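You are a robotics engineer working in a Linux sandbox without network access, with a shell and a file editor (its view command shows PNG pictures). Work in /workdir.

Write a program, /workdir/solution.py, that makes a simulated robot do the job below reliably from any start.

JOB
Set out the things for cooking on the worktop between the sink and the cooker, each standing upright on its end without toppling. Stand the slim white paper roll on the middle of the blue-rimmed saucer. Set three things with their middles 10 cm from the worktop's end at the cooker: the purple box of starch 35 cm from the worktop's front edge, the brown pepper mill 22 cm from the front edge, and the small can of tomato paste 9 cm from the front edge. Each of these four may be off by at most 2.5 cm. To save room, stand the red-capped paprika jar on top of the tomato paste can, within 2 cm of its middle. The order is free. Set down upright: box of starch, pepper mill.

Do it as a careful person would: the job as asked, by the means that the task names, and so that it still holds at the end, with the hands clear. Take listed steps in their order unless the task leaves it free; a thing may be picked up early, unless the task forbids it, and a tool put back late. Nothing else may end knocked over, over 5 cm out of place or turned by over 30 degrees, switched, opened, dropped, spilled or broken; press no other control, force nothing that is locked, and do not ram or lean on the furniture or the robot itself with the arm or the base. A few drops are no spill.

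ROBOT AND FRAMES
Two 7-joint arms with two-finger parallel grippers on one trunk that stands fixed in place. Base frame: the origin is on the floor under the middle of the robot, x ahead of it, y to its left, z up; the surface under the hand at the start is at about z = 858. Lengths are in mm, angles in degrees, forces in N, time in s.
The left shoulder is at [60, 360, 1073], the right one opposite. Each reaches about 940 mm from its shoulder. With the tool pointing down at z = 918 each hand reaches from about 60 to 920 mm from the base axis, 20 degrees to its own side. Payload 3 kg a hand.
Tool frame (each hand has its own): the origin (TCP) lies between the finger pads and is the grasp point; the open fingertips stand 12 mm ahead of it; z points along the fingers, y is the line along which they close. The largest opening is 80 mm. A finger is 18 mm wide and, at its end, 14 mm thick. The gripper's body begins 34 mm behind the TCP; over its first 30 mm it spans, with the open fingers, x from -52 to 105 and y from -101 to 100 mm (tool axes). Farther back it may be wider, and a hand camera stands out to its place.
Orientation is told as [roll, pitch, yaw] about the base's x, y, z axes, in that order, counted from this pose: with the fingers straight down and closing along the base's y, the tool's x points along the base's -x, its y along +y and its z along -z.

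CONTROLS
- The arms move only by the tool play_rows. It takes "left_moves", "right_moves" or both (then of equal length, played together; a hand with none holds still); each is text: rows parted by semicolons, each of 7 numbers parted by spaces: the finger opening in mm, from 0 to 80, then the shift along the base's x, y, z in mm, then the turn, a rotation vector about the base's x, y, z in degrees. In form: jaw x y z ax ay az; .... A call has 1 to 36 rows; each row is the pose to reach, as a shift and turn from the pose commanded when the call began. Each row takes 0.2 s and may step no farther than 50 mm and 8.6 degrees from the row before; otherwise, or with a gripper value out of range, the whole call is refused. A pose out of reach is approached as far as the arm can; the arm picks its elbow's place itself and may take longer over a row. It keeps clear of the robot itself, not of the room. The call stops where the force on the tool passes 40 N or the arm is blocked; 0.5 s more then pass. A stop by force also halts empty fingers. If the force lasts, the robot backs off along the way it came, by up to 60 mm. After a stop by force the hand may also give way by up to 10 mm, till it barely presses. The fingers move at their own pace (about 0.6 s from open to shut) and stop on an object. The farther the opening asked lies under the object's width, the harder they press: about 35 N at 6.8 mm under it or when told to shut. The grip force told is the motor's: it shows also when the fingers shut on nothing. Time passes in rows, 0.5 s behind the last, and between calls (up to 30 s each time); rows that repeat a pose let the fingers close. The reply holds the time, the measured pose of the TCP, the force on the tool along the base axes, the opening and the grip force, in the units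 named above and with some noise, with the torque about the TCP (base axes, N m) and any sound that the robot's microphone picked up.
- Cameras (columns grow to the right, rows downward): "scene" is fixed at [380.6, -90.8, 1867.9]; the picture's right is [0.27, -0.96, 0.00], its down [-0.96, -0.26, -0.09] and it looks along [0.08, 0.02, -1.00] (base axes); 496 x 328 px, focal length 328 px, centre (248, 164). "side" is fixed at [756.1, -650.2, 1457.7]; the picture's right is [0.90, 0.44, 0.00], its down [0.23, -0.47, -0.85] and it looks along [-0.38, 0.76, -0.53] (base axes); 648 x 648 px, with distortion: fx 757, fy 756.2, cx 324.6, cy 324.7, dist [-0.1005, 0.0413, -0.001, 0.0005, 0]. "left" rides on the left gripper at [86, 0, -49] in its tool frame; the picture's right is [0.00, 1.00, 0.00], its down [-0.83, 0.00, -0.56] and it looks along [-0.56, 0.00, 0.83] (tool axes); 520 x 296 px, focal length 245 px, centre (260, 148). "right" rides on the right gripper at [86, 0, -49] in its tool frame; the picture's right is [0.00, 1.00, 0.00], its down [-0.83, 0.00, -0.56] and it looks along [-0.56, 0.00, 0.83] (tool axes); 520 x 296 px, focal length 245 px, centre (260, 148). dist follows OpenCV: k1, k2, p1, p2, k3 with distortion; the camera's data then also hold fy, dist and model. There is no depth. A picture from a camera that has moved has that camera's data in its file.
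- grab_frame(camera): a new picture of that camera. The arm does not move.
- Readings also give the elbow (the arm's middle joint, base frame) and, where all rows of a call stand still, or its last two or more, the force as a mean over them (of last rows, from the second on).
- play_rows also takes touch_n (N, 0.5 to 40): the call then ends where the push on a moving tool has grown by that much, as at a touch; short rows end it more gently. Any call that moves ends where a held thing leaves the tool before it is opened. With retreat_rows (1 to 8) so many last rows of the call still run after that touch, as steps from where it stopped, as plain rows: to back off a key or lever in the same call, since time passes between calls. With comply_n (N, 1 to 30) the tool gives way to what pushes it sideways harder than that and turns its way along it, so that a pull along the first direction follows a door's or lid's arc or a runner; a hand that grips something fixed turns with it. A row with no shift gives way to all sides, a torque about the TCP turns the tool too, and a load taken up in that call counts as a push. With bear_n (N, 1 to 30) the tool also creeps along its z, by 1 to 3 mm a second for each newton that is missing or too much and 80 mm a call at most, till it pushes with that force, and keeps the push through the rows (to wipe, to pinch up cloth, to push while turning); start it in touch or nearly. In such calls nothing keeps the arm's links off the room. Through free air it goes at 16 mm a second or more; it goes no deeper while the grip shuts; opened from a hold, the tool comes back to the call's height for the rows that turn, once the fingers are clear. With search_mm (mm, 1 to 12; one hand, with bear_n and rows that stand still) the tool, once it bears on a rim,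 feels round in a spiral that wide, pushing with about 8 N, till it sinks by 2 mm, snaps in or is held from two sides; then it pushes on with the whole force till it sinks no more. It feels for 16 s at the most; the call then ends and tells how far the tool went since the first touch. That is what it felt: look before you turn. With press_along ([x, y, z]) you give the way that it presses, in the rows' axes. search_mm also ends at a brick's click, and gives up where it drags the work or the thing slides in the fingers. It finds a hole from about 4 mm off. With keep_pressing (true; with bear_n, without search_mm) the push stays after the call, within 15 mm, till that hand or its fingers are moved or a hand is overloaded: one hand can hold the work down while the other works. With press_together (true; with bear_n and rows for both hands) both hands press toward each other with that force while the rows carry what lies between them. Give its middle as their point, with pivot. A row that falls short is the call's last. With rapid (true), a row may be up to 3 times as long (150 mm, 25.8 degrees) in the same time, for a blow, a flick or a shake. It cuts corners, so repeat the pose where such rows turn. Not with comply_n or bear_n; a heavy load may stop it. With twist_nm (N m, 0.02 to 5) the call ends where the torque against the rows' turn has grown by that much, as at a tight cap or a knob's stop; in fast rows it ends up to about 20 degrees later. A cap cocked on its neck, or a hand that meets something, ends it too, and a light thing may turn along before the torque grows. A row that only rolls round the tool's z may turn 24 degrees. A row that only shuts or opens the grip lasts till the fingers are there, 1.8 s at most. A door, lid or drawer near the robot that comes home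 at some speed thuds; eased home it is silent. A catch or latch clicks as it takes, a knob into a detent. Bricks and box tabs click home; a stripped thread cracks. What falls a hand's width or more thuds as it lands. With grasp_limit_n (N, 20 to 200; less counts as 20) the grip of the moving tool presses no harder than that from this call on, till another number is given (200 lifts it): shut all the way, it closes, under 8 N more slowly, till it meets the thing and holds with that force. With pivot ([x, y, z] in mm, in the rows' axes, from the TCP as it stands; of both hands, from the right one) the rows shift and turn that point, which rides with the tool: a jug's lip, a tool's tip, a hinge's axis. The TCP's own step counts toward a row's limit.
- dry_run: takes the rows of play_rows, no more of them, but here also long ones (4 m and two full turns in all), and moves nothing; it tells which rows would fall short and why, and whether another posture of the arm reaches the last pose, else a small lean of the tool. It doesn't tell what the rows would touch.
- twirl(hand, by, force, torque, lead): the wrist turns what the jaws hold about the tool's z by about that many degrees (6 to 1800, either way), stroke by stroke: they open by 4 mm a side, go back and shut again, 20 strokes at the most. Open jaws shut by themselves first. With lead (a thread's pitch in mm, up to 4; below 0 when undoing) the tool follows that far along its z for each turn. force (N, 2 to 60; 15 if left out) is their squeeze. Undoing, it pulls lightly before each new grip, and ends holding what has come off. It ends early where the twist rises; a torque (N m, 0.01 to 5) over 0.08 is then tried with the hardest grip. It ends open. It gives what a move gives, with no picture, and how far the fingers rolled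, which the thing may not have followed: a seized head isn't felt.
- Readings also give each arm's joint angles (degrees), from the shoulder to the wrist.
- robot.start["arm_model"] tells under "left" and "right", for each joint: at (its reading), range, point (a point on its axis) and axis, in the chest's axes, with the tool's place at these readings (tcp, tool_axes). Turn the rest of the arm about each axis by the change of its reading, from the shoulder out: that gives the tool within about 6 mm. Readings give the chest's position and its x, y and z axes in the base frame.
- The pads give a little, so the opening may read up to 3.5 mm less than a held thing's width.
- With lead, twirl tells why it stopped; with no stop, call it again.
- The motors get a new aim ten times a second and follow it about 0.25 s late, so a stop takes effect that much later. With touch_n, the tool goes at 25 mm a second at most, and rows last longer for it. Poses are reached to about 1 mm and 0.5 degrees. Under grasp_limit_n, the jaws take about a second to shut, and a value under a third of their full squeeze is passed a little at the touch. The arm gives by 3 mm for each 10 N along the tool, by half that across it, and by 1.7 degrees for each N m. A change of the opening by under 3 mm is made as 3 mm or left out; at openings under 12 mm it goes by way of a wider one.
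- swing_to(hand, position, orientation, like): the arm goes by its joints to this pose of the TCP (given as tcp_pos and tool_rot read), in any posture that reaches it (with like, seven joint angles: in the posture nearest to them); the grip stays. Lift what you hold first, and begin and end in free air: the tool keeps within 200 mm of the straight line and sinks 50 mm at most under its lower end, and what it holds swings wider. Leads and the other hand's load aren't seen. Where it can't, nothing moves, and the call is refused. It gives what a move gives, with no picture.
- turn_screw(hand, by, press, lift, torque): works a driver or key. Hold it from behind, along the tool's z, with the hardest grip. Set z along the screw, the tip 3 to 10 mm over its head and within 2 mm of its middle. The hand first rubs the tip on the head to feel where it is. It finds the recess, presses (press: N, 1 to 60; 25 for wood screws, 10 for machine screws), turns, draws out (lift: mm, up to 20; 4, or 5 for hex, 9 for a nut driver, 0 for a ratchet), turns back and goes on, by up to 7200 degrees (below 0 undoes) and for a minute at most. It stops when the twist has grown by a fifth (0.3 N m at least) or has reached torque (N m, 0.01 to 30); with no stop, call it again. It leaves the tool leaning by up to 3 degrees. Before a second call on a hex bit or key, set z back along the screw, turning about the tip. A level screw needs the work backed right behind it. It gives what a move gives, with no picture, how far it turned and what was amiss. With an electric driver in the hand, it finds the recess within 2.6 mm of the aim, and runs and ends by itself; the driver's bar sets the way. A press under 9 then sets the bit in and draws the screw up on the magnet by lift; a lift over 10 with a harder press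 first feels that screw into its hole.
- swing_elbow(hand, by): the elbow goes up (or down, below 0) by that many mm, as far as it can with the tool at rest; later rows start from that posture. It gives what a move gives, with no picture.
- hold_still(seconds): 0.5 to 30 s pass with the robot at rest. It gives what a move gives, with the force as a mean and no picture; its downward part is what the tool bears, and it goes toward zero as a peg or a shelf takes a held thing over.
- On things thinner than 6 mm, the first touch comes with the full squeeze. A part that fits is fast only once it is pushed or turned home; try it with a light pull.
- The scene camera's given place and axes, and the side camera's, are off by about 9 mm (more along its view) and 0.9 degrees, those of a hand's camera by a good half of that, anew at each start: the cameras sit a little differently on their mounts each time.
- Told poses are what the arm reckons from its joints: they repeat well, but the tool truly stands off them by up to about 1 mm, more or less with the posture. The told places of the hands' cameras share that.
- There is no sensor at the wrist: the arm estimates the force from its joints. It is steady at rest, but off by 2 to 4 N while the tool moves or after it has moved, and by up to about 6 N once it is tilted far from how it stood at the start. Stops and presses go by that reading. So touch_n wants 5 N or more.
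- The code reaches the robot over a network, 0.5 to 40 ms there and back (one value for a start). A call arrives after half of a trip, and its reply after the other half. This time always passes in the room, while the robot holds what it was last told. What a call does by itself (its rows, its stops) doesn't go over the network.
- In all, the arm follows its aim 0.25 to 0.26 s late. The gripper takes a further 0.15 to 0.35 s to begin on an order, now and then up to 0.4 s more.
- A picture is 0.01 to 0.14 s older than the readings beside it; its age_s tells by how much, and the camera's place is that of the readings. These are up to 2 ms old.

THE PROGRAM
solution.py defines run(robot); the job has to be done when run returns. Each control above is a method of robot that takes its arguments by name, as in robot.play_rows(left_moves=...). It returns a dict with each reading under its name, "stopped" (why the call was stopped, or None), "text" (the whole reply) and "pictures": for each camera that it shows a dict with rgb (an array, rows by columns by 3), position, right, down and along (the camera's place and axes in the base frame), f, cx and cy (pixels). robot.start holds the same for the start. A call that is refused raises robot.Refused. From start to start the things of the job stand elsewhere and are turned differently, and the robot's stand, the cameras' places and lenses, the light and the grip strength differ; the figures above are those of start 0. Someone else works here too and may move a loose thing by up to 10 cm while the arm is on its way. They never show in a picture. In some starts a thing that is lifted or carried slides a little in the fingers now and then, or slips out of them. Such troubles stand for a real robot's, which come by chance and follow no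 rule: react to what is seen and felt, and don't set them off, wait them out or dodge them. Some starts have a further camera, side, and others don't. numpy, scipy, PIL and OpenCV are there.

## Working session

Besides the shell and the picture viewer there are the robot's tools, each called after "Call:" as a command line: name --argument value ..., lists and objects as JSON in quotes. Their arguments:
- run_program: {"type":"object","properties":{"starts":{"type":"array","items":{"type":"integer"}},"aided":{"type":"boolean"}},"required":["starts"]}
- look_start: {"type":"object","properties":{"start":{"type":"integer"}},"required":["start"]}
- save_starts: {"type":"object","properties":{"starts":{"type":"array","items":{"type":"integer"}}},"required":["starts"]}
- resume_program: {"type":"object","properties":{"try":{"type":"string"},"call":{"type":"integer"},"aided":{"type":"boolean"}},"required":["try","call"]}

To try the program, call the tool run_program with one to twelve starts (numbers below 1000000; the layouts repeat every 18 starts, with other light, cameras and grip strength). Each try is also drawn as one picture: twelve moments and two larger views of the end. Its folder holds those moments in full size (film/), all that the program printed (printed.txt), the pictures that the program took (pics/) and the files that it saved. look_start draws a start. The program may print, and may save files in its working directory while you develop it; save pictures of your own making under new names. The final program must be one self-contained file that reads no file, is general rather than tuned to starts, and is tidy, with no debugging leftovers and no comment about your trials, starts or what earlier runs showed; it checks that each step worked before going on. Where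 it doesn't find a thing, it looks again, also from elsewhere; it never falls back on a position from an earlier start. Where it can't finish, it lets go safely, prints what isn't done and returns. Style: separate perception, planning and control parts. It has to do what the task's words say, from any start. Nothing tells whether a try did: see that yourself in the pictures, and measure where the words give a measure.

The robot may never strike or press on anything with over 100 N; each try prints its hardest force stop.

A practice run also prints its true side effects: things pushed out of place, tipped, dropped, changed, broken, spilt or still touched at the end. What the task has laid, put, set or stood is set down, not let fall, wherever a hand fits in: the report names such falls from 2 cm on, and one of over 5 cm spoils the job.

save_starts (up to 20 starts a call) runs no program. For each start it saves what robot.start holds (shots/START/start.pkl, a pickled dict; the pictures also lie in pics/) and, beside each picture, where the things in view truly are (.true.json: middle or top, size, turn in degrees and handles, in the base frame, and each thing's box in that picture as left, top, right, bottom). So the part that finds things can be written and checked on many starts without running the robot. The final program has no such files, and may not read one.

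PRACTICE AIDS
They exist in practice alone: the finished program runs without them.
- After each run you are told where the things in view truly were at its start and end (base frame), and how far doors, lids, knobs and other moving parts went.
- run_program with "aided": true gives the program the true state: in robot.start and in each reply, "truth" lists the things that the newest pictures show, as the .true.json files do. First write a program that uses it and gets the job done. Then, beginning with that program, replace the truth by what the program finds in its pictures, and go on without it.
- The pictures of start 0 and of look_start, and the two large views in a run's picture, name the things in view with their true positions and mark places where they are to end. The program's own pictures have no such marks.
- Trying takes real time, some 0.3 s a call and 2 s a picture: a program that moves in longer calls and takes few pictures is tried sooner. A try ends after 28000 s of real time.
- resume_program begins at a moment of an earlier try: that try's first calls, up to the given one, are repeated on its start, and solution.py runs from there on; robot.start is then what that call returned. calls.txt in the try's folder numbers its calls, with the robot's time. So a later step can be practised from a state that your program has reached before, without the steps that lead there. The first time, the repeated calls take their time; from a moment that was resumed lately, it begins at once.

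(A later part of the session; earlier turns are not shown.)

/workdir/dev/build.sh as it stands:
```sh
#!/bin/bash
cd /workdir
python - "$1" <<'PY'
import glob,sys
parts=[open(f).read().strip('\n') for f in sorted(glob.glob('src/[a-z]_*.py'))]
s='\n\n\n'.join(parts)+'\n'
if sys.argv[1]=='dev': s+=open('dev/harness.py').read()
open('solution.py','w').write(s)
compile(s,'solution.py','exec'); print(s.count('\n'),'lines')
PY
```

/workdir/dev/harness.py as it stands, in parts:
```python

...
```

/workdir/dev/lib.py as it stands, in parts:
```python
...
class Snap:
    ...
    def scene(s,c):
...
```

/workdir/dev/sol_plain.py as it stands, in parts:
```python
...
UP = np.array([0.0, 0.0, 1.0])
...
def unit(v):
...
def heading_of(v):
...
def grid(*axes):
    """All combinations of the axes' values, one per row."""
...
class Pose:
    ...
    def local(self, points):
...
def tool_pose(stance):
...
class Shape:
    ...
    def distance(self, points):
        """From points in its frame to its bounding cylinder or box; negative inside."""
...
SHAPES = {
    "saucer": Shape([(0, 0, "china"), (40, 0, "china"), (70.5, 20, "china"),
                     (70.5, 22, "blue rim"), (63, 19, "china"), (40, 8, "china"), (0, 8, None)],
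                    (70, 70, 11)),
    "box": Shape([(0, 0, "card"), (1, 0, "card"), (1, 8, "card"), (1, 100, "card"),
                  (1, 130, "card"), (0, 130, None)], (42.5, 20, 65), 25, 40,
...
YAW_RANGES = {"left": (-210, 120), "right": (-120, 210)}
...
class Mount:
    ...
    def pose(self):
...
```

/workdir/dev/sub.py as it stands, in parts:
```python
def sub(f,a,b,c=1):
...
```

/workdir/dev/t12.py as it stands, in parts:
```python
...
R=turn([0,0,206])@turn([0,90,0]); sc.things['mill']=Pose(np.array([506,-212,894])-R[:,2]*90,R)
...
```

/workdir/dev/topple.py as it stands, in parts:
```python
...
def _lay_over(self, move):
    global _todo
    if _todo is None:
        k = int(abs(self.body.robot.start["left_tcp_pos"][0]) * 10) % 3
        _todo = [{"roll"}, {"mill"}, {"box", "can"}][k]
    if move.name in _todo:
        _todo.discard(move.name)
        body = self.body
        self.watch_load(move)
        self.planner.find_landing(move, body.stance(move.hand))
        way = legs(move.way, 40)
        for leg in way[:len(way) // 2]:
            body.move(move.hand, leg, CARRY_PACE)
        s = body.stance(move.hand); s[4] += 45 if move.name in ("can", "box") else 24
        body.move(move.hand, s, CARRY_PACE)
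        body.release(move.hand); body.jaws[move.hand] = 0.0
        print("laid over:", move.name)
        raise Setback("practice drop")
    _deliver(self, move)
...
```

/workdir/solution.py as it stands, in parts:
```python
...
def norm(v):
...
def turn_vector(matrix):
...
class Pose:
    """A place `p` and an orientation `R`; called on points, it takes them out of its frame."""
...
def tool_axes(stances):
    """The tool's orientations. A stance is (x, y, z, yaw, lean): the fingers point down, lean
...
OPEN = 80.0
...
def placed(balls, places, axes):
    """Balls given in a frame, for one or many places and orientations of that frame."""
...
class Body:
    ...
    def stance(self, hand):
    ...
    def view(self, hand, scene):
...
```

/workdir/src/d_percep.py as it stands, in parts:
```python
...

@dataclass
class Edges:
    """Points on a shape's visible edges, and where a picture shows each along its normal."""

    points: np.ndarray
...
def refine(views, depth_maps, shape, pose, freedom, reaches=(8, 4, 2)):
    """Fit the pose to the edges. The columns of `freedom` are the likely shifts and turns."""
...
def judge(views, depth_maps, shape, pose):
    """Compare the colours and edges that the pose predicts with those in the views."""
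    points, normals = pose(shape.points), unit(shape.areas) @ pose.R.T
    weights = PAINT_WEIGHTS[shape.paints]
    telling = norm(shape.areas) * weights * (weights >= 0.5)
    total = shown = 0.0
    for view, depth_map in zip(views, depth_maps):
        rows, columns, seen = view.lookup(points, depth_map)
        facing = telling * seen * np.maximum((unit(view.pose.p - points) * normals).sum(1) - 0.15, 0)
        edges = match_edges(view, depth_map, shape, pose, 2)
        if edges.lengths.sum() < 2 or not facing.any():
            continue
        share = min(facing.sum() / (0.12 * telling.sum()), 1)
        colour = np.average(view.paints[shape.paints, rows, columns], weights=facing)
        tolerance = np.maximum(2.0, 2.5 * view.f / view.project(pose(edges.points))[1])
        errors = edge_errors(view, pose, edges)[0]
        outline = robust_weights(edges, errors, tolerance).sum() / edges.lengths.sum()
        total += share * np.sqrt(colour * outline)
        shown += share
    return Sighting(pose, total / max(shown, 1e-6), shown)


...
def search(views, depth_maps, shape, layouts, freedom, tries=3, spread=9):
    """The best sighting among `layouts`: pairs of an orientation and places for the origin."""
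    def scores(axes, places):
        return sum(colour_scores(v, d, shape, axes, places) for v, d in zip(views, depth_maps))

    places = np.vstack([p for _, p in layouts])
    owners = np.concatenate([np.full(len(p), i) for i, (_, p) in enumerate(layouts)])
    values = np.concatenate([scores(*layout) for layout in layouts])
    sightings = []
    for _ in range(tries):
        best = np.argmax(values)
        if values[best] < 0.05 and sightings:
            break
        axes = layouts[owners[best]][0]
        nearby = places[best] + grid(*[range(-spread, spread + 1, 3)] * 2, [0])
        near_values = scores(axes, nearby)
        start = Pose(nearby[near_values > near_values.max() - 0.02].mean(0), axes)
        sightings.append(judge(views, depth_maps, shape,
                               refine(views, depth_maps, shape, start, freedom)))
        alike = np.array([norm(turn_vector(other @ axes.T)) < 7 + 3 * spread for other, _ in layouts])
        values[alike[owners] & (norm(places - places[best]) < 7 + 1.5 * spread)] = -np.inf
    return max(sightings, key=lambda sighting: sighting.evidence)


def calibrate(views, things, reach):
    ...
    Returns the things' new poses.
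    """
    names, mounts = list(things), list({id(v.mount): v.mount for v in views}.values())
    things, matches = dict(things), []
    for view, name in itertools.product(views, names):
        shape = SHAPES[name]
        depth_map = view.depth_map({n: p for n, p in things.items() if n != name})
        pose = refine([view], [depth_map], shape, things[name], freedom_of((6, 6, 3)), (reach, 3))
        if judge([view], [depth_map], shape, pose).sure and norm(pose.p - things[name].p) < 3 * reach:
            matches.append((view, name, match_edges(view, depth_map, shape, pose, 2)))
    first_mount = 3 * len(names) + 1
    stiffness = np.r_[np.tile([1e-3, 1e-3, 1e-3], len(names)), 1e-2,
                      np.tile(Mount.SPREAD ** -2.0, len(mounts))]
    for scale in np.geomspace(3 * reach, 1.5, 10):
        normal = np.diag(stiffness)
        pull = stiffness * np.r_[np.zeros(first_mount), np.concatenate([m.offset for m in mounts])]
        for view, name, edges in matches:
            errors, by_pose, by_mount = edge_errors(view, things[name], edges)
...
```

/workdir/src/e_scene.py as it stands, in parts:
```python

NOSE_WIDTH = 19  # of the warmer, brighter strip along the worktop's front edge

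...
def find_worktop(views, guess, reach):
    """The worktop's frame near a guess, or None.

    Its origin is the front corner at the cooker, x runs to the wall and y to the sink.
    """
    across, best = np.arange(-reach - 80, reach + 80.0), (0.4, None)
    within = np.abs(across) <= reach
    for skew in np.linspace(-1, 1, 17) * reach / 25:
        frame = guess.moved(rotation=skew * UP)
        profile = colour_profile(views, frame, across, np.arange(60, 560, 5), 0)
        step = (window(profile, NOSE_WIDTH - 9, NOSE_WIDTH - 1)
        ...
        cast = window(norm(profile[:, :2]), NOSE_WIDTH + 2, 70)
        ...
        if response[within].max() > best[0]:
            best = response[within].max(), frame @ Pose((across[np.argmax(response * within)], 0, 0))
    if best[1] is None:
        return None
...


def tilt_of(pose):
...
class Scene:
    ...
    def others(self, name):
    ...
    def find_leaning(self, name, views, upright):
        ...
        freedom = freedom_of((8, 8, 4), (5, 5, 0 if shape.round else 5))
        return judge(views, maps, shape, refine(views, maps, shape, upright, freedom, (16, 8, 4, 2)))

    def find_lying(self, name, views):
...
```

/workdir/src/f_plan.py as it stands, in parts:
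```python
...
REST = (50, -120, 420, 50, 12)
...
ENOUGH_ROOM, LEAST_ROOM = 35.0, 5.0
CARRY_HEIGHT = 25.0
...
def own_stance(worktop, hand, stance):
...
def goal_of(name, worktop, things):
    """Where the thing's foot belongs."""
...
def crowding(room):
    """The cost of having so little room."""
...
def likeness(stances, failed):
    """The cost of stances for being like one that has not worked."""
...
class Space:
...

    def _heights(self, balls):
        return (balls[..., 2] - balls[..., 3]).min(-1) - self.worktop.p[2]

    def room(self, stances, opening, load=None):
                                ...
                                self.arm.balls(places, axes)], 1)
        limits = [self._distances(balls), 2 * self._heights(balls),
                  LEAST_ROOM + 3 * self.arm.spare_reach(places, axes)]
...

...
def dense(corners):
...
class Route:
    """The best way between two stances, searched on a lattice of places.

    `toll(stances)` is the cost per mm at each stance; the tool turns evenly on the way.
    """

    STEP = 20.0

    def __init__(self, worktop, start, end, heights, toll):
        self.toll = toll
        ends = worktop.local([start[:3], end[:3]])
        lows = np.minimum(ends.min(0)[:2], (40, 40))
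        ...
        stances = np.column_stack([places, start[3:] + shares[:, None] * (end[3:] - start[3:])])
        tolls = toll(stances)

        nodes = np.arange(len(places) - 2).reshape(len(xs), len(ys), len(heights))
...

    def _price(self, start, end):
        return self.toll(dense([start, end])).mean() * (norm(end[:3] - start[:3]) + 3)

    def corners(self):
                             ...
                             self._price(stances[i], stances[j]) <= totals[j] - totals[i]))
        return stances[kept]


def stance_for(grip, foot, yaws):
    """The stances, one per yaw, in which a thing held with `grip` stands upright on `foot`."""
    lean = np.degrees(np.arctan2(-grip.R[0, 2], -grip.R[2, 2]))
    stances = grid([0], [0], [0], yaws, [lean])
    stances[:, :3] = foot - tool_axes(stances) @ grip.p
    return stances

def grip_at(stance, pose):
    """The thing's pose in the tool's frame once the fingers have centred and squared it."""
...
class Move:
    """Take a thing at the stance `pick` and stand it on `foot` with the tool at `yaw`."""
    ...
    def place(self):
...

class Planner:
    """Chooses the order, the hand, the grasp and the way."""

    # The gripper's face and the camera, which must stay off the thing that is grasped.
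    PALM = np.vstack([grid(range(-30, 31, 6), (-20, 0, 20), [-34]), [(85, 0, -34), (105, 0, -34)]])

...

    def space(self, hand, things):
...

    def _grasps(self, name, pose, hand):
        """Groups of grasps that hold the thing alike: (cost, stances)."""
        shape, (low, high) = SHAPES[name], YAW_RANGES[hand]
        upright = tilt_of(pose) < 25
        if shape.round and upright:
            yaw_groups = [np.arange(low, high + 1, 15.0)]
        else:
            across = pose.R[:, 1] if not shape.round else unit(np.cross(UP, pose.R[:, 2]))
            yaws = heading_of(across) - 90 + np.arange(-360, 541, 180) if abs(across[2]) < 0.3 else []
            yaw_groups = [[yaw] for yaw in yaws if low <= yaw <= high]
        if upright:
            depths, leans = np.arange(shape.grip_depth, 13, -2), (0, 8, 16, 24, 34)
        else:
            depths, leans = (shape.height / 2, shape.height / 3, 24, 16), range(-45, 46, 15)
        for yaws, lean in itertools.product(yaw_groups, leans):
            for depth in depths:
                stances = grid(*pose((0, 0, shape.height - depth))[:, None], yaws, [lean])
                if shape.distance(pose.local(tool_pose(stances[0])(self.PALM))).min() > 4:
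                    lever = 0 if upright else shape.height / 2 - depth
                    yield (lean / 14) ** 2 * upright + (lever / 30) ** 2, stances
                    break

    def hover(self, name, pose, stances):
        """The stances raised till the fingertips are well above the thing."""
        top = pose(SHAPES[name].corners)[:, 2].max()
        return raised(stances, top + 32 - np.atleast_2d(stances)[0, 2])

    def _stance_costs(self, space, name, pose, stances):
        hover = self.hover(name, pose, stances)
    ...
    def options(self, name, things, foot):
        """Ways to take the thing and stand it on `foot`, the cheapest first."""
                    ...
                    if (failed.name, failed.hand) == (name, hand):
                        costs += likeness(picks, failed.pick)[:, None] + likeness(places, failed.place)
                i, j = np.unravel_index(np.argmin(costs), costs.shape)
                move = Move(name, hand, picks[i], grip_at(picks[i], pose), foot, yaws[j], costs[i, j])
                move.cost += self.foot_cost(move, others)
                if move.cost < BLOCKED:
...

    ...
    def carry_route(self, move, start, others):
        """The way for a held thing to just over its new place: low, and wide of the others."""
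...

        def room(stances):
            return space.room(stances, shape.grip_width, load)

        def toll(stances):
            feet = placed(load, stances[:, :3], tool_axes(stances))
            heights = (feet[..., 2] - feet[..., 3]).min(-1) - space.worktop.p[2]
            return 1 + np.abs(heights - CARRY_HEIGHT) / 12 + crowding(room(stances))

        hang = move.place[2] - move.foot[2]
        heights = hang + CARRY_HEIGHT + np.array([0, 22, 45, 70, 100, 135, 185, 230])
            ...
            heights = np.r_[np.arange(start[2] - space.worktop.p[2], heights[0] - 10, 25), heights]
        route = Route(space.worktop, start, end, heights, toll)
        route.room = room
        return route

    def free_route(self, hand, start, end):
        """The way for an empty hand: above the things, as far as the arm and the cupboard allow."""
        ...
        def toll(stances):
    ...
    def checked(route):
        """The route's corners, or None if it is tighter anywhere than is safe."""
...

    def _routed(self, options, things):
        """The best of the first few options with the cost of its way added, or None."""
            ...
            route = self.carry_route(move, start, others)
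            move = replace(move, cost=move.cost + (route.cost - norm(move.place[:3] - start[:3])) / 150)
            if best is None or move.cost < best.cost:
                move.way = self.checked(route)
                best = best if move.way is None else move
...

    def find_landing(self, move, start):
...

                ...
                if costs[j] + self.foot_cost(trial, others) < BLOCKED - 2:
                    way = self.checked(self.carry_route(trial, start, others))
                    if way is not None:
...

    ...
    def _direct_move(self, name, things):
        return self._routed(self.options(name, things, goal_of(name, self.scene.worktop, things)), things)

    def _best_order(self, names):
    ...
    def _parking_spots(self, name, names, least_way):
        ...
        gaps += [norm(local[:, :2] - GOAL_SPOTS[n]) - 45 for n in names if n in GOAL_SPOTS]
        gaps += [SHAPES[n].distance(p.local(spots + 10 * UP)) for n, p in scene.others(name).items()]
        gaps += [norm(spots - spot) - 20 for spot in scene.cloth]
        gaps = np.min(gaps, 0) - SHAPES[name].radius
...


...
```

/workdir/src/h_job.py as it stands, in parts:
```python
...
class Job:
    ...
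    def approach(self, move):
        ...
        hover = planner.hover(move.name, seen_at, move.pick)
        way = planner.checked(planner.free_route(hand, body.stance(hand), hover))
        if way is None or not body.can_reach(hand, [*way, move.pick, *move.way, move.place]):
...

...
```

```bash
cd /workdir/dev; python - <<'E'
s=open('/workdir/src/f_plan.py').read()
a=s.index('    def _grasps('); b=s.index('    def hover(')
s=s[:a]+'''    def _grasps(self, name, pose, hand):
        """Groups of grasps that hold the thing alike: (cost, stances)."""
        shape, (low, high) = SHAPES[name], YAW_RANGES[hand]
        upright = tilt_of(pose) < 25
        if shape.round and upright:
            yaw_groups = [np.arange(low, high + 1, 15.0)]
        else:
            across = unit(np.cross(UP, pose.R[:, 2])) if shape.round else pose.R[:, 1]
            yaws = heading_of(across) - 90 + np.arange(-360, 541, 180)
            yaw_groups = [[yaw] for yaw in yaws if low <= yaw <= high and abs(across[2]) < 0.3]
        # Each entry of `aims` is a cost and points to grasp at, the deepest first.
        if upright:
            depths = np.arange(shape.grip_depth, 13, -2)
            leans, aims = (0, 8, 16, 24, 34), [(0, pose(grid([0], [0], shape.height - depths)))]
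        else:
            rises = grid([0], [0], (0, 4, 8) if shape.round else (18, 24, 28))
            levers = (0, shape.height / 6, shape.height / 2 - 24, shape.height / 2 - 16)
            leans = range(-45, 46, 15)
            aims = [((lever / 30) ** 2, pose((shape.height / 2 + lever) * UP) + rises)
                    for lever in levers]
        for yaws, lean, (cost, points) in itertools.product(yaw_groups, leans, aims):
            for point in points:
                stances = grid(*point[:, None], yaws, [lean])
                if shape.distance(pose.local(tool_pose(stances[0])(self.PALM))).min() > 4:
                    yield cost + (lean / 14) ** 2 * upright, stances
                    break

'''+s[b:]
open('/workdir/src/f_plan.py','w').write(s)
E
OMP_NUM_THREADS=1 python t22.py 008_start115:mill 008_start118:box | cut -c1-170; cat t12.py
```

```text
008_start115 mill foot [569.5  83.9 897.3] axis [-1.  -0.1 -0. ] y [ 0.1 -1.  -0. ] true [481.0, 74.0, 893.0] mid [480.1  74.1 894.7]
  left [ 406.6   66.   896.6 -173.7  -45. ] room [27.8] [35.] reach [124.6] place lean 47 best room 35 35
  left [ 414.5   66.8  900.8 -173.7  -30. ] room [35.] [35.] reach [127.7] place lean 62 best room 30 35
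  left [ 406.6   66.   896.6 -173.7  -30. ] room [26.9] [35.] reach [124.] place lean 62 best room 35 35
  left [ 480.1   74.1  902.7 -173.7  -15. ] room [3.6] [25.2] reach [138.7] place lean 77 best room -22 -22
  left [ 450.3   70.8  901.9 -173.7  -15. ] room [27.6] [35.] reach [145.9] place lean 77 best room 22 19
  left [ 414.5   66.8  896.8 -173.7  -15. ] room [26.7] [35.] reach [133.] place lean 77 best room 28 26
  left [ 406.6   66.   896.6 -173.7  -15. ] room [26.3] [35.] reach [128.1] place lean 77 best room 29 32
  left [ 480.1   74.1  898.7 -173.7    0. ] room [2.3] [9.4] reach [99.] place lean 92 best room -58 -58
  left [ 450.3   70.8  897.9 -173.7    0. ] room [27.7] [35.] reach [103.6] place lean 92 best room 2 2
  left [ 414.5   66.8  896.8 -173.7    0. ] room [26.5] [35.] reach [109.7] place lean 92 best room 27 20
  left [ 406.6   66.   896.6 -173.7    0. ] room [26.1] [35.] reach [111.2] place lean 92 best room 29 20
  left [480.1  74.1 894.7   6.3   0. ] room [1.6] [9.4] reach [117.] place lean -92 best room 13 35
  left [450.3  70.8 893.9   6.3   0. ] room [20.6] [35.] reach [112.4] place lean -92 best room 16 35
  left [414.5  66.8 892.8   6.3   0. ] room [18.5] [35.] reach [106.3] place lean -92 best room 24 35
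  left [406.6  66.  892.6   6.3   0. ] room [18.1] [35.] reach [104.8] place lean -92 best room 26 35
  left [450.3  70.8 901.9   6.3  15. ] room [27.6] [35.] reach [70.1] place lean -77 best room 22 35
  left [414.5  66.8 896.8   6.3  15. ] room [26.7] [35.] reach [60.2] place lean -77 best room 28 35
  left [406.6  66.  896.6   6.3  15. ] room [26.3] [35.] reach [58.1] place lean -77 best room 29 35
  left [414.5  66.8 900.8   6.3  30. ] room [-12.7] [35.] reach [-5.9] place lean -62 best room 30 35
  left [406.6  66.  896.6   6.3  30. ] room [-23.1] [35.] reach [-9.4] place lean -62 best room 35 35
  left [406.6  66.  896.6   6.3  45. ] room [-183.] [-109.6] reach [-62.7] place lean -47 best room 35 35
  right [480.1  74.1 894.7   6.3   0. ] room [1.6] [9.4] reach [118.7] place lean -92 best room 16 35
  right [450.3  70.8 893.9   6.3   0. ] room [20.6] [35.] reach [114.9] place lean -92 best room 16 35
  right [414.5  66.8 892.8   6.3   0. ] room [18.5] [35.] reach [110.] place lean -92 best room 24 35
  right [406.6  66.  892.6   6.3   0. ] room [18.1] [35.] reach [108.8] place lean -92 best room 26 35
  right [450.3  70.8 901.9   6.3  15. ] room [27.6] [35.] reach [80.2] place lean -77 best room 22 35
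  right [414.5  66.8 896.8   6.3  15. ] room [26.7] [35.] reach [71.6] place lean -77 best room 28 35
  right [406.6  66.  896.6   6.3  15. ] room [26.3] [35.] reach [69.8] place lean -77 best room 29 35
  right [414.5  66.8 900.8   6.3  30. ] room [24.7] [35.] reach [10.9] place lean -62 best room 30 35
  right [406.6  66.  896.6   6.3  30. ] room [16.3] [35.] reach [7.7] place lean -62 best room 35 35
  right [406.6  66.  896.6   6.3  45. ] room [-141.9] [-81.1] reach [-49.] place lean -47 best room 35 35
  right [406.6  66.  896.6 186.3 -45. ] room [27.8] [35.] reach [208.5] place lean 47 best room 35 35
  right [414.5  66.8 900.8 186.3 -30. ] room [35.] [35.] reach [205.1] place lean 62 best room 28 35
  right [406.6  66.  896.6 186.3 -30. ] room [26.9] [35.] reach [208.3] place lean 62 best room 34 35
  right [480.1  74.1 902.7 186.3 -15. ] room [3.6] [25.2] reach [129.5] place lean 77 best room -22 -22
  right [450.3  70.8 901.9 186.3 -15. ] room [27.6] [35.] reach [135.8] place lean 77 best room 8 6
  right [414.5  66.8 896.8 186.3 -15. ] room [26.7] [35.] reach [144.4] place lean 77 best room 14 30
  right [406.6  66.  896.6 186.3 -15. ] room [26.3] [35.] reach [146.2] place lean 77 best room 19 35
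  right [480.1  74.1 898.7 186.3   0. ] room [2.3] [9.4] reach [97.3] place lean 92 best room -58 -58
  right [450.3  70.8 897.9 186.3   0. ] room [27.7] [35.] reach [101.1] place lean 92 best room 2 -0
  right [414.5  66.8 896.8 186.3   0. ] room [26.5] [35.] reach [106.] place lean 92 best room 6 4
  right [406.6  66.  896.6 186.3   0. ] room [26.1] [35.] reach [107.2] place lean 92 best room 7 7
 next Move(name='mill', hand='right', pick=array([450.3,  70.8, 901.9,   6.3,  15. ]), grip=<lib.Pose object at 0x7f2ca4b09970>, foot=array([ 606.4, -171.5,  869.6]), yaw
       [ 528.1,  -50.4, 1001.9,   51.5,  -34.5],
       [ 587. , -131.3, 1014.4,   79.4,  -65. ],
       [ 606.4, -163.6, 1014.4,   90. ,  -76.6]]), final=True, grounded=False)
008_start118 box foot [639.6 -22.  910. ] axis [-1.  -0.1  0. ] y [ 0.1 -1.  -0. ] true [577.0, -26.0, 910.0] mid [574.7 -26.3 910.1]
  left [ 533.8  -29.1  934.2 -176.2  -45. ] room [9.7] [9.7] reach [238.8] place lean 45 best room 35 35
  left [ 525.9  -29.6  928.2 -176.2  -45. ] room [10.6] [10.6] reach [242.8] place lean 45 best room 35 35
  left [ 533.8  -29.1  934.2 -176.2  -30. ] room [9.4] [9.4] reach [184.7] place lean 60 best room 35 35
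  left [ 525.9  -29.6  928.2 -176.2  -30. ] room [9.2] [9.2] reach [188.] place lean 60 best room 33 35
  left [ 574.7  -26.3  934.1 -176.2  -15. ] room [32.4] [32.4] reach [126.5] place lean 75 best room -67 -67
  left [ 553.1  -27.8  934.1 -176.2  -15. ] room [19.8] [19.8] reach [130.6] place lean 75 best room -23 -23
  left [ 533.8  -29.1  928.2 -176.2  -15. ] room [12.2] [12.2] reach [134.9] place lean 75 best room 15 15
  left [ 525.9  -29.6  928.2 -176.2  -15. ] room [10.4] [10.4] reach [136.4] place lean 75 best room 31 31
  left [ 574.7  -26.3  928.1 -176.2    0. ] room [35.] [35.] reach [99.4] place lean 90 best room -104 -104
  left [ 553.1  -27.8  928.1 -176.2    0. ] room [29.5] [29.5] reach [102.] place lean 90 best room -60 -60
  left [ 533.8  -29.1  928.2 -176.2    0. ] room [18.8] [18.8] reach [104.5] place lean 90 best room -22 -22
  left [ 525.9  -29.6  928.2 -176.2    0. ] room [15.3] [15.4] reach [105.5] place lean 90 best room -6 -6
  left [ 574.7  -26.3  934.1 -176.2   15. ] room [35.] [35.] reach [86.] place lean 105 best room -128 -128
  left [ 553.1  -27.8  934.1 -176.2   15. ] room [35.] [35.] reach [87.5] place lean 105 best room -85 -85
  left [574.7 -26.3 934.1   3.8 -15. ] room [35.] [35.] reach [103.] place lean -105 best room -95 -95
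  left [553.1 -27.8 934.1   3.8 -15. ] room [35.] [35.] reach [119.9] place lean -105 best room -52 -52
  left [533.8 -29.1 934.2   3.8 -15. ] room [28.1] [28.1] reach [127.1] place lean -105 best room -13 -13
  left [525.9 -29.6 934.2   3.8 -15. ] room [23.4] [23.4] reach [126.5] place lean -105 best room 1 3
  left [574.7 -26.3 928.1   3.8   0. ] room [35.] [35.] reach [116.6] place lean -90 best room 4 20
  left [553.1 -27.8 928.1   3.8   0. ] room [29.5] [29.5] reach [114.] place lean -90 best room 8 35
  left [533.8 -29.1 928.2   3.8   0. ] room [18.8] [18.8] reach [111.5] place lean -90 best room 16 35
  left [525.9 -29.6 928.2   3.8   0. ] room [15.3] [15.4] reach [110.5] place lean -90 best room 21 35
  left [574.7 -26.3 934.1   3.8  15. ] room [32.4] [32.4] reach [89.5] place lean -75 best room 19 35
  left [553.1 -27.8 934.1   3.8  15. ] room [19.8] [19.8] reach [85.4] place lean -75 best room 33 35
  left [533.8 -29.1 928.2   3.8  15. ] room [12.2] [12.2] reach [81.1] place lean -75 best room 35 35
  left [525.9 -29.6 928.2   3.8  15. ] room [10.4] [10.4] reach [79.6] place lean -75 best room 35 35
  left [533.8 -29.1 934.2   3.8  30. ] room [9.4] [9.4] reach [31.3] place lean -60 best room 35 35
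  left [525.9 -29.6 928.2   3.8  30. ] room [9.2] [9.2] reach [28.] place lean -60 best room 33 35
  left [533.8 -29.1 934.2   3.8  45. ] room [-70.8] [-24.4] reach [-25.3] place lean -45 best room 35 35
  left [525.9 -29.6 928.2   3.8  45. ] room [-80.1] [-28.2] reach [-28.4] place lean -45 best room 35 35
  right [574.7 -26.3 934.1   3.8 -15. ] room [35.] [35.] reach [126.1] place lean -105 best room -95 -95
  right [553.1 -27.8 934.1   3.8 -15. ] room [35.] [35.] reach [145.2] place lean -105 best room -52 -52
  right [533.8 -29.1 934.2   3.8 -15. ] room [28.1] [28.1] reach [147.9] place lean -105 best room -13 -13
  right [525.9 -29.6 934.2   3.8 -15. ] room [23.4] [23.4] reach [147.4] place lean -105 best room 3 3
  right [574.7 -26.3 928.1   3.8   0. ] room [34.1] [35.] reach [139.7] place lean -90 best room 20 20
  right [553.1 -27.8 928.1   3.8   0. ] room [29.5] [29.5] reach [137.7] place lean -90 best room 35 26
  right [533.8 -29.1 928.2   3.8   0. ] room [18.8] [18.8] reach [135.7] place lean -90 best room 35 25
  right [525.9 -29.6 928.2   3.8   0. ] room [15.3] [15.4] reach [134.9] place lean -90 best room 35 25
  right [574.7 -26.3 934.1   3.8  15. ] room [24.4] [32.4] reach [116.3] place lean -75 best room 35 18
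  right [553.1 -27.8 934.1   3.8  15. ] room [19.8] [19.8] reach [112.7] place lean -75 best room 35 18
  right [533.8 -29.1 928.2   3.8  15. ] room [12.2] [12.2] reach [108.8] place lean -75 best room 35 20
  right [525.9 -29.6 928.2   3.8  15. ] room [10.4] [10.4] reach [107.3] place lean -75 best room 35 20
  right [533.8 -29.1 934.2   3.8  30. ] room [-1.8] [9.4] reach [50.7] place lean -60 best room 35 22
  right [525.9 -29.6 928.2   3.8  30. ] room [-6.2] [9.2] reach [46.3] place lean -60 best room 33 24
  right [533.8 -29.1 934.2   3.8  45. ] room [-82.5] [-14.1] reach [-29.2] place lean -45 best room 35 35
  right [525.9 -29.6 928.2   3.8  45. ] room [-94.6] [-18.] reach [-33.2] place lean -45 best room 35 35
  right [533.8 -29.1 934.2 183.8 -45. ] room [-29.3] [6.9] reach [223.6] place lean 45 best room 30 35
  right [525.9 -29.6 928.2 183.8 -45. ] room [-32.6] [8.1] reach [218.8] place lean 45 best room 35 35
  right [533.8 -29.1 934.2 183.8 -30. ] room [-1.8] [9.4] reach [165.3] place lean 60 best room 4 21
  right [525.9 -29.6 928.2 183.8 -30. ] room [-6.2] [9.2] reach [169.7] place lean 60 best room 14 22
  right [574.7 -26.3 934.1 183.8 -15. ] room [24.4] [32.4] reach [99.7] place lean 75 best room -67 -67
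  right [553.1 -27.8 934.1 183.8 -15. ] room [19.8] [19.8] reach [103.3] place lean 75 best room -23 -23
  right [533.8 -29.1 928.2 183.8 -15. ] room [12.2] [12.2] reach [107.2] place lean 75 best room 6 5
  right [525.9 -29.6 928.2 183.8 -15. ] room [10.4] [10.4] reach [108.7] place lean 75 best room 7 5
  right [574.7 -26.3 928.1 183.8   0. ] room [34.1] [35.] reach [76.3] place lean 90 best room -104 -104
  right [553.1 -27.8 928.1 183.8   0. ] room [29.5] [29.5] reach [78.3] place lean 90 best room -60 -60
  right [533.8 -29.1 928.2 183.8   0. ] room [18.8] [18.8] reach [80.3] place lean 90 best room -22 -22
  right [525.9 -29.6 928.2 183.8   0. ] room [15.3] [15.4] reach [81.1] place lean 90 best room -6 -6
  right [574.7 -26.3 934.1 183.8  15. ] room [35.] [35.] reach [65.8] place lean 105 best room -128 -128
  right [553.1 -27.8 934.1 183.8  15. ] room [35.] [35.] reach [67.] place lean 105 best room -85 -85
 next Move(name='box', hand='right', pick=array([553.1, -27.8, 928.1,   3.8,   0. ]), grip=<lib.Pose object at 0x7f2ca4e42c90>, foot=array([ 634.9, -172.3,  868.3]), yaw=
       [ 585.8,  -71.9,  980. ,   37.4,  -35. ],
       [ 634.9, -154.3,  980. ,   90. ,  -89.9]]), final=True, grounded=False)
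from t5 import *
sc,pl=setup(2)
for n in ('box','can','roll'): sc.things[n]=Pose(goal_of(n,sc.worktop,sc.things))
sc.things['jar']=Pose(goal_of('jar',sc.worktop,sc.things))
R=turn([0,0,206])@turn([0,90,0]); sc.things['mill']=Pose(np.array([506,-212,894])-R[:,2]*90,R)
print(simulate(sc,pl))
```

```bash
cd /workdir/dev; ./build.sh final; awk 'length>100{print FILENAME": "FNR": "length}' ../src/*.py; python - <<'E'
import ast,re,collections
s=open('/workdir/solution.py').read(); t=ast.parse(s)
words=collections.Counter(re.findall(r'[A-Za-z_]\w*',s))
defs=set()
for n in ast.walk(t):
    if isinstance(n,(ast.FunctionDef,ast.ClassDef)): defs.add(n.name)
    if isinstance(n,ast.Name) and isinstance(n.ctx,ast.Store): defs.add(n.id)
    if isinstance(n,ast.Attribute) and isinstance(n.ctx,ast.Store): defs.add(n.attr)
    if isinstance(n,ast.alias): defs.add((n.asname or n.name))
print('used once:',[d for d in defs if words[d]<2])
for f in ast.walk(t):
    if isinstance(f,ast.FunctionDef):
        st={n.id for n in ast.walk(f) if isinstance(n,ast.Name) and isinstance(n.ctx,ast.Store)}|{a.arg for a in f.args.args}
        ld={n.id for n in ast.walk(f) if isinstance(n,ast.Name) and isinstance(n.ctx,ast.Load)}
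        if st-ld-{'_','self'}: print(f.name,st-ld-{'_','self'})
attrs={n.attr for n in ast.walk(t) if isinstance(n,ast.Attribute) and isinstance(n.ctx,ast.Store)}-{n.attr for n in ast.walk(t) if isinstance(n,ast.Attribute) and isinstance(n.ctx,ast.Load)}
print('attrs never read',attrs)
E
cat t5.py | head -60; grep -n "^$" ../solution.py | awk -F: 'NR>1&&$1==p+1{c++} NR>1&&$1!=p+1{if(c>1)print p;c=0} {p=$1}' | head
```

```text
1820 lines
../src/d_percep.py: 284: 101
../src/d_percep.py: 322: 102
../src/d_percep.py: 338: 102
../src/e_scene.py: 39: 101
../src/e_scene.py: 131: 101
../src/f_plan.py: 319: 103
../src/f_plan.py: 321: 102
../src/f_plan.py: 393: 104
../src/f_plan.py: 443: 106
../src/f_plan.py: 513: 101
used once: ['__call__', '__matmul__']
attrs never read set()
from lib import *
import time,sys
np.set_printoptions(precision=0,suppress=True,linewidth=200)
def setup(s):
    d,T,o=load(s)
    sc=Scene(Pose(o+[0,0,868]));sc.things={n:Pose([*T[NAMES[n]]['centre'][:2],868],turn([0,0,T[NAMES[n]]['yaw']])) for n in SHAPES}
    sc.cloth=sc.worktop(grid(np.arange(340,510,15),np.arange(385,560,15),[15]))
    arms={h:Arm(d['arm_model'][h],Pose(d['chest position'])) for h in HANDS}
    return sc,Planner(sc,arms)
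def simulate(sc,pl):
    out=[];t0=time.time()
    for k in range(12):
        names=unfinished(sc)
        if not names: break
        m=pl.next_move(names)
        if m is None: out.append('STUCK '+str(names));break
        r=pl.carry_route(m,raised(m.pick,pl.lift(m.name,sc.things[m.name].p)),sc.others(m.name));c=pl.checked(r)
        f=pl.checked(pl.free_route(m.hand,own_stance(sc.worktop,m.hand,REST),pl.hover(m.name,sc.things[m.name],m.pick)))
        out.append(f"{m.name}{'' if m.final else '(park)'} {m.hand[0]} y{m.pick[3]:.0f}>{m.yaw:.0f} l{m.pick[4]:.0f}{'' if abs(m.place[4]-m.pick[4])<1 else '>%.0f'%m.place[4]} c{m.cost:.0f} h{(c[:,2].max()-m.place[2]+m.foot[2]-868):.0f} r{r.room(dense(c)).min():.0f}{' NOFREE' if f is None else ''}")
        P=tool_pose(m.place)@m.grip
        sc.settle(m.name,P)
    return ' | '.join(out)+f' {time.time()-t0:.0f}s'
if __name__=='__main__':
  for s in map(int,sys.argv[1:]): print(s,simulate(*setup(s)),flush=True)
```

```bash
cd /workdir/dev; python - <<'E'
from sub import sub
f='d_percep.py'
sub(f,'''        facing = telling * seen * np.maximum((unit(view.pose.p - points) * normals).sum(1) - 0.15, 0)
''','''        cosines = (unit(view.pose.p - points) * normals).sum(1)
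        facing = telling * seen * np.maximum(cosines - 0.15, 0)
''')
sub(f,'''        alike = np.array([norm(turn_vector(other @ axes.T)) < 7 + 3 * spread for other, _ in layouts])
''','''        alike = np.array([norm(turn_vector(other @ axes.T)) < 7 + 3 * spread
                          for other, _ in layouts])
''')
sub(f,'''        if judge([view], [depth_map], shape, pose).sure and norm(pose.p - things[name].p) < 3 * reach:
''','''        near = norm(pose.p - things[name].p) < 3 * reach
        if near and judge([view], [depth_map], shape, pose).sure:
''')
f='e_scene.py'
sub(f,'''            best = response[within].max(), frame @ Pose((across[np.argmax(response * within)], 0, 0))
''','''            edge = across[np.argmax(response * within)]
            best = response[within].max(), frame @ Pose((edge, 0, 0))
''')
sub(f,'''        return judge(views, maps, shape, refine(views, maps, shape, upright, freedom, (16, 8, 4, 2)))
''','''        pose = refine(views, maps, shape, upright, freedom, (16, 8, 4, 2))
        return judge(views, maps, shape, pose)
''')
f='f_plan.py'
sub(f,'''                        costs += likeness(picks, failed.pick)[:, None] + likeness(places, failed.place)
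''','''                        costs += likeness(picks, failed.pick)[:, None]
                        costs += likeness(places, failed.place)
''')
sub(f,'''                move = Move(name, hand, picks[i], grip_at(picks[i], pose), foot, yaws[j], costs[i, j])
''','''                grip = grip_at(picks[i], pose)
                move = Move(name, hand, picks[i], grip, foot, yaws[j], costs[i, j])
''')
sub(f,'''            move = replace(move, cost=move.cost + (route.cost - norm(move.place[:3] - start[:3])) / 150)
''','''            detour = route.cost - norm(move.place[:3] - start[:3])
            move = replace(move, cost=move.cost + detour / 150)
''')
sub(f,'''        return self._routed(self.options(name, things, goal_of(name, self.scene.worktop, things)), things)
''','''        goal = goal_of(name, self.scene.worktop, things)
        return self._routed(self.options(name, things, goal), things)
''')
sub(f,'''        gaps += [SHAPES[n].distance(p.local(spots + 10 * UP)) for n, p in scene.others(name).items()]
''','''        gaps += [SHAPES[other].distance(pose.local(spots + 10 * UP))
                 for other, pose in scene.others(name).items()]
''')
# the route carries its own measure of room
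sub(f,'''    `toll(stances)` is the cost per mm at each stance; the tool turns evenly on the way.
    """

    STEP = 20.0

    def __init__(self, worktop, start, end, heights, toll):
        self.toll = toll
''','''    `room(stances)` is the clearance at each stance, and `strain(stances)` a further cost per mm.
    The tool turns evenly on the way.
    """

    STEP = 20.0

    def __init__(self, worktop, start, end, heights, room, strain):
        self.room, self.strain = room, strain
''')
sub(f,"        tolls = toll(stances)\n","        tolls = self._toll(stances)\n")
sub(f,'''    def _price(self, start, end):
        return self.toll(dense''','''    def _toll(self, stances):
        return 1 + self.strain(stances) + crowding(self.room(stances))

    def _price(self, start, end):
        return self._toll(dense''')
sub(f,'''        return stances[kept]

''','''        return stances[kept]

    def safe_corners(self):
        """The corners, or None if the way is tighter anywhere than is safe."""
        corners = self.corners()
        room = self.room(dense(corners))
        return corners if room.min() >= min(LEAST_ROOM, room[0] - 1) else None

''')
sub(f,'''        def toll(stances):
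            feet = placed(load, stances[:, :3], tool_axes(stances))
            heights = (feet[..., 2] - feet[..., 3]).min(-1) - space.worktop.p[2]
            return 1 + np.abs(heights - CARRY_HEIGHT) / 12 + crowding(room(stances))
''','''        def strain(stances):
            balls = placed(load, stances[:, :3], tool_axes(stances))
            return np.abs(space.heights(balls) - CARRY_HEIGHT) / 12
''')
sub(f,'''        route = Route(space.worktop, start, end, heights, toll)
        route.room = room
        return route
''','''        return Route(space.worktop, start, end, heights, room, strain)
''')
s=open('/workdir/src/'+f).read()
a=s.index('''        def toll(stances):
            lack'''); b=s.index('    def _routed(')
s=s[:a]+'''        def room(stances):
            return space.room(stances, OPEN)

        def strain(stances):
            return np.maximum(space.worktop.p[2] + 270 - stances[:, 2], 0) / 20

        return Route(space.worktop, start, end, np.arange(60, 421, 30), room, strain)

'''+s[b:]
s=s.replace('self._heights(','self.heights(').replace('''    def _heights(self, balls):
''','''    def heights(self, balls):
        """Of each row of balls over the worktop."""
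''')
s=s.replace('move.way = self.checked(route)','move.way = route.safe_corners()').replace('way = self.checked(self.carry_route(trial, start, others))','way = self.carry_route(trial, start, others).safe_corners()')
# Step before the planner that uses it
a=s.index('\n\n@dataclass\nclass Step:'); step=s[a:].strip('\n'); s=s[:a].rstrip('\n')+'\n'
s=s.replace('class Planner:',step+'\n\n\nclass Planner:')
open('/workdir/src/'+f,'w').write(s)
sub('h_job.py','way = planner.checked(planner.free_route(hand, body.stance(hand), hover))','way = planner.free_route(hand, body.stance(hand), hover).safe_corners()')
sub('e_scene.py','''NOSE_WIDTH = 19''','''NOSE_WIDTH = 19''')
t=open('t5.py').read().replace('c=pl.checked(r)','c=r.safe_corners()').replace('f=pl.checked(pl.free_route(m.hand,own_stance(sc.worktop,m.hand,REST),pl.hover(m.name,sc.things[m.name],m.pick)))','f=pl.free_route(m.hand,own_stance(sc.worktop,m.hand,REST),pl.hover(m.name,sc.things[m.name],m.pick)).safe_corners()')
open('t5.py','w').write(t)
E
./build.sh final; grep -n "checked" ../solution.py; awk 'length>100{print FILENAME": "FNR": "length}' ../src/*.py; (OMP_NUM_THREADS=1 python t5.py 0 1 2 3 4 5 6 7 8 > o1.txt 2>&1 & OMP_NUM_THREADS=1 python t5.py 9 10 11 12 13 14 15 16 17 > o2.txt 2>&1; wait); cat o1.txt o2.txt
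```

```text
1831 lines
0 can l y-15>0 l0 c0 h25 r29 | roll r y15>30 l0 c3 h47 r21 | box r y0>0 l0 c1 h25 r15 | jar r y15>15 l0 c5 h95 r24 | mill l y-15>-30 l0 c0 h25 r23 16s
1 can r y15>15 l0 c0 h25 r35 | jar r y30>15 l16 c7 h95 r25 | mill l y-15>-45 l8 c4 h47 r15 | roll r y15>15 l0 c3 h47 r21 | box r y0>45 l0 c2 h25 r15 14s
2 can r y15>15 l0 c-0 h25 r35 | box r y0>30 l0 c3 h25 r15 | mill l y-15>-15 l8 c1 h25 r26 | roll r y15>15 l16 c5 h47 r18 | jar r y0>0 l0 c6 h95 r15 20s
3 can l y-30>-30 l0 c0 h25 r33 | roll r y15>30 l0 c3 h47 r21 | box r y0>0 l0 c2 h25 r15 | mill l y-15>-15 l0 c1 h25 r19 | jar r y15>15 l0 c5 h95 r21 17s
4 can r y15>15 l0 c0 h25 r35 | box r y0>0 l16 c4 h25 r15 | mill l y0>-15 l0 c1 h25 r20 | roll l y-15>-15 l8 c3 h47 r21 | jar l y-45>-30 l8 c5 h95 r24 21s
5 can r y15>15 l0 c0 h25 r35 | roll r y15>15 l0 c3 h47 r21 | box r y0>0 l0 c2 h25 r15 | mill l y-15>-15 l8 c6 h70 r15 | jar r y15>15 l0 c5 h95 r18 19s
6 roll r y15>15 l0 c3 h47 r21 | can r y45>30 l0 c0 h25 r34 | mill r y105>45 l0 c6 h47 r16 | box r y0>45 l0 c2 h25 r15 | jar r y15>15 l0 c5 h95 r21 13s
7 can r y15>15 l0 c0 h25 r35 | mill l y15>30 l16 c7 h47 r18 | roll r y15>15 l0 c4 h47 r21 | box r y0>45 l0 c3 h25 r15 | jar r y15>15 l0 c5 h95 r18 15s
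8 roll l y-15>-15 l0 c3 h47 r19 | box r y0>0 l0 c1 h25 r15 | can r y15>15 l0 c0 h25 r35 | jar l y-45>-30 l8 c6 h95 r24 | mill l y-15>-30 l0 c1 h25 r25 14s
9 can r y15>15 l0 c0 h25 r35 | roll l y-15>-15 l0 c3 h47 r20 | mill l y-30>-30 l0 c5 h70 r23 | box r y0>120 l16 c8 h25 r15 | jar l y-15>-15 l0 c5 h95 r16 14s
10 can l y-30>-30 l0 c0 h25 r35 | roll r y15>30 l0 c4 h47 r21 | box r y0>0 l0 c1 h25 r15 | mill l y-15>-15 l0 c2 h47 r18 | jar r y60>30 l0 c5 h95 r22 19s
11 roll r y15>15 l0 c3 h47 r21 | box r y180>75 l0 c9 h25 r15 | can l y-30>-30 l0 c0 h25 r35 | jar r y15>15 l0 c5 h95 r21 | mill l y-15>-30 l0 c3 h25 r15 17s
12 roll r y15>15 l0 c3 h47 r21 | box r y0>0 l0 c3 h25 r15 | can r y15>15 l0 c0 h25 r35 | jar r y15>15 l0 c5 h95 r24 | mill l y-15>-45 l8 c2 h25 r21 13s
13 can l y-30>-30 l0 c0 h25 r31 | roll l y-15>-15 l0 c3 h47 r21 | jar r y15>15 l0 c5 h95 r21 | mill r y75>30 l0 c6 h70 r15 | box r y0>45 l0 c2 h25 r15 16s
14 mill l y-60>-45 l0 c5 h47 r15 | roll r y15>15 l0 c3 h47 r21 | box r y0>45 l0 c2 h25 r15 | can l y-60>-15 l0 c1 h25 r35 | jar l y-60>-45 l16 c7 h95 r21 13s
15 mill l y-15>-15 l8 c2 h25 r19 | roll r y15>15 l8 c3 h47 r20 | box r y0>45 l0 c2 h25 r15 | can r y15>15 l0 c0 h25 r35 | jar l y-75>-45 l16 c7 h95 r24 13s
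16 roll r y15>15 l0 c3 h47 r21 | box r y0>0 l0 c1 h25 r15 | can r y0>0 l8 c0 h25 r27 | mill l y-15>-15 l8 c4 h47 r15 | jar r y45>30 l0 c5 h95 r22 19s
17 can r y45>30 l0 c0 h25 r35 | jar r y45>30 l8 c5 h95 r24 | mill l y-60>-45 l8 c4 h25 r13 | roll l y-15>-15 l8 c3 h47 r21 | box r y0>45 l0 c2 h25 r15 18s
```

```bash
cd /workdir/dev; sed -i 's/_todo = \[{"roll"}, {"mill"}, {"box", "can"}\]\[k\]/_todo = [{"box"}, {"mill"}, {"box", "jar"}][k]/; s/45 if move.name in ("can", "box") else 24/45 if move.name in ("can", "box", "jar") else 24/' topple.py; ./build.sh dev; cat topple.py >> ../solution.py; python -c "compile(open('/workdir/solution.py').read(),'s','exec')"
```

```text
1860 lines
```

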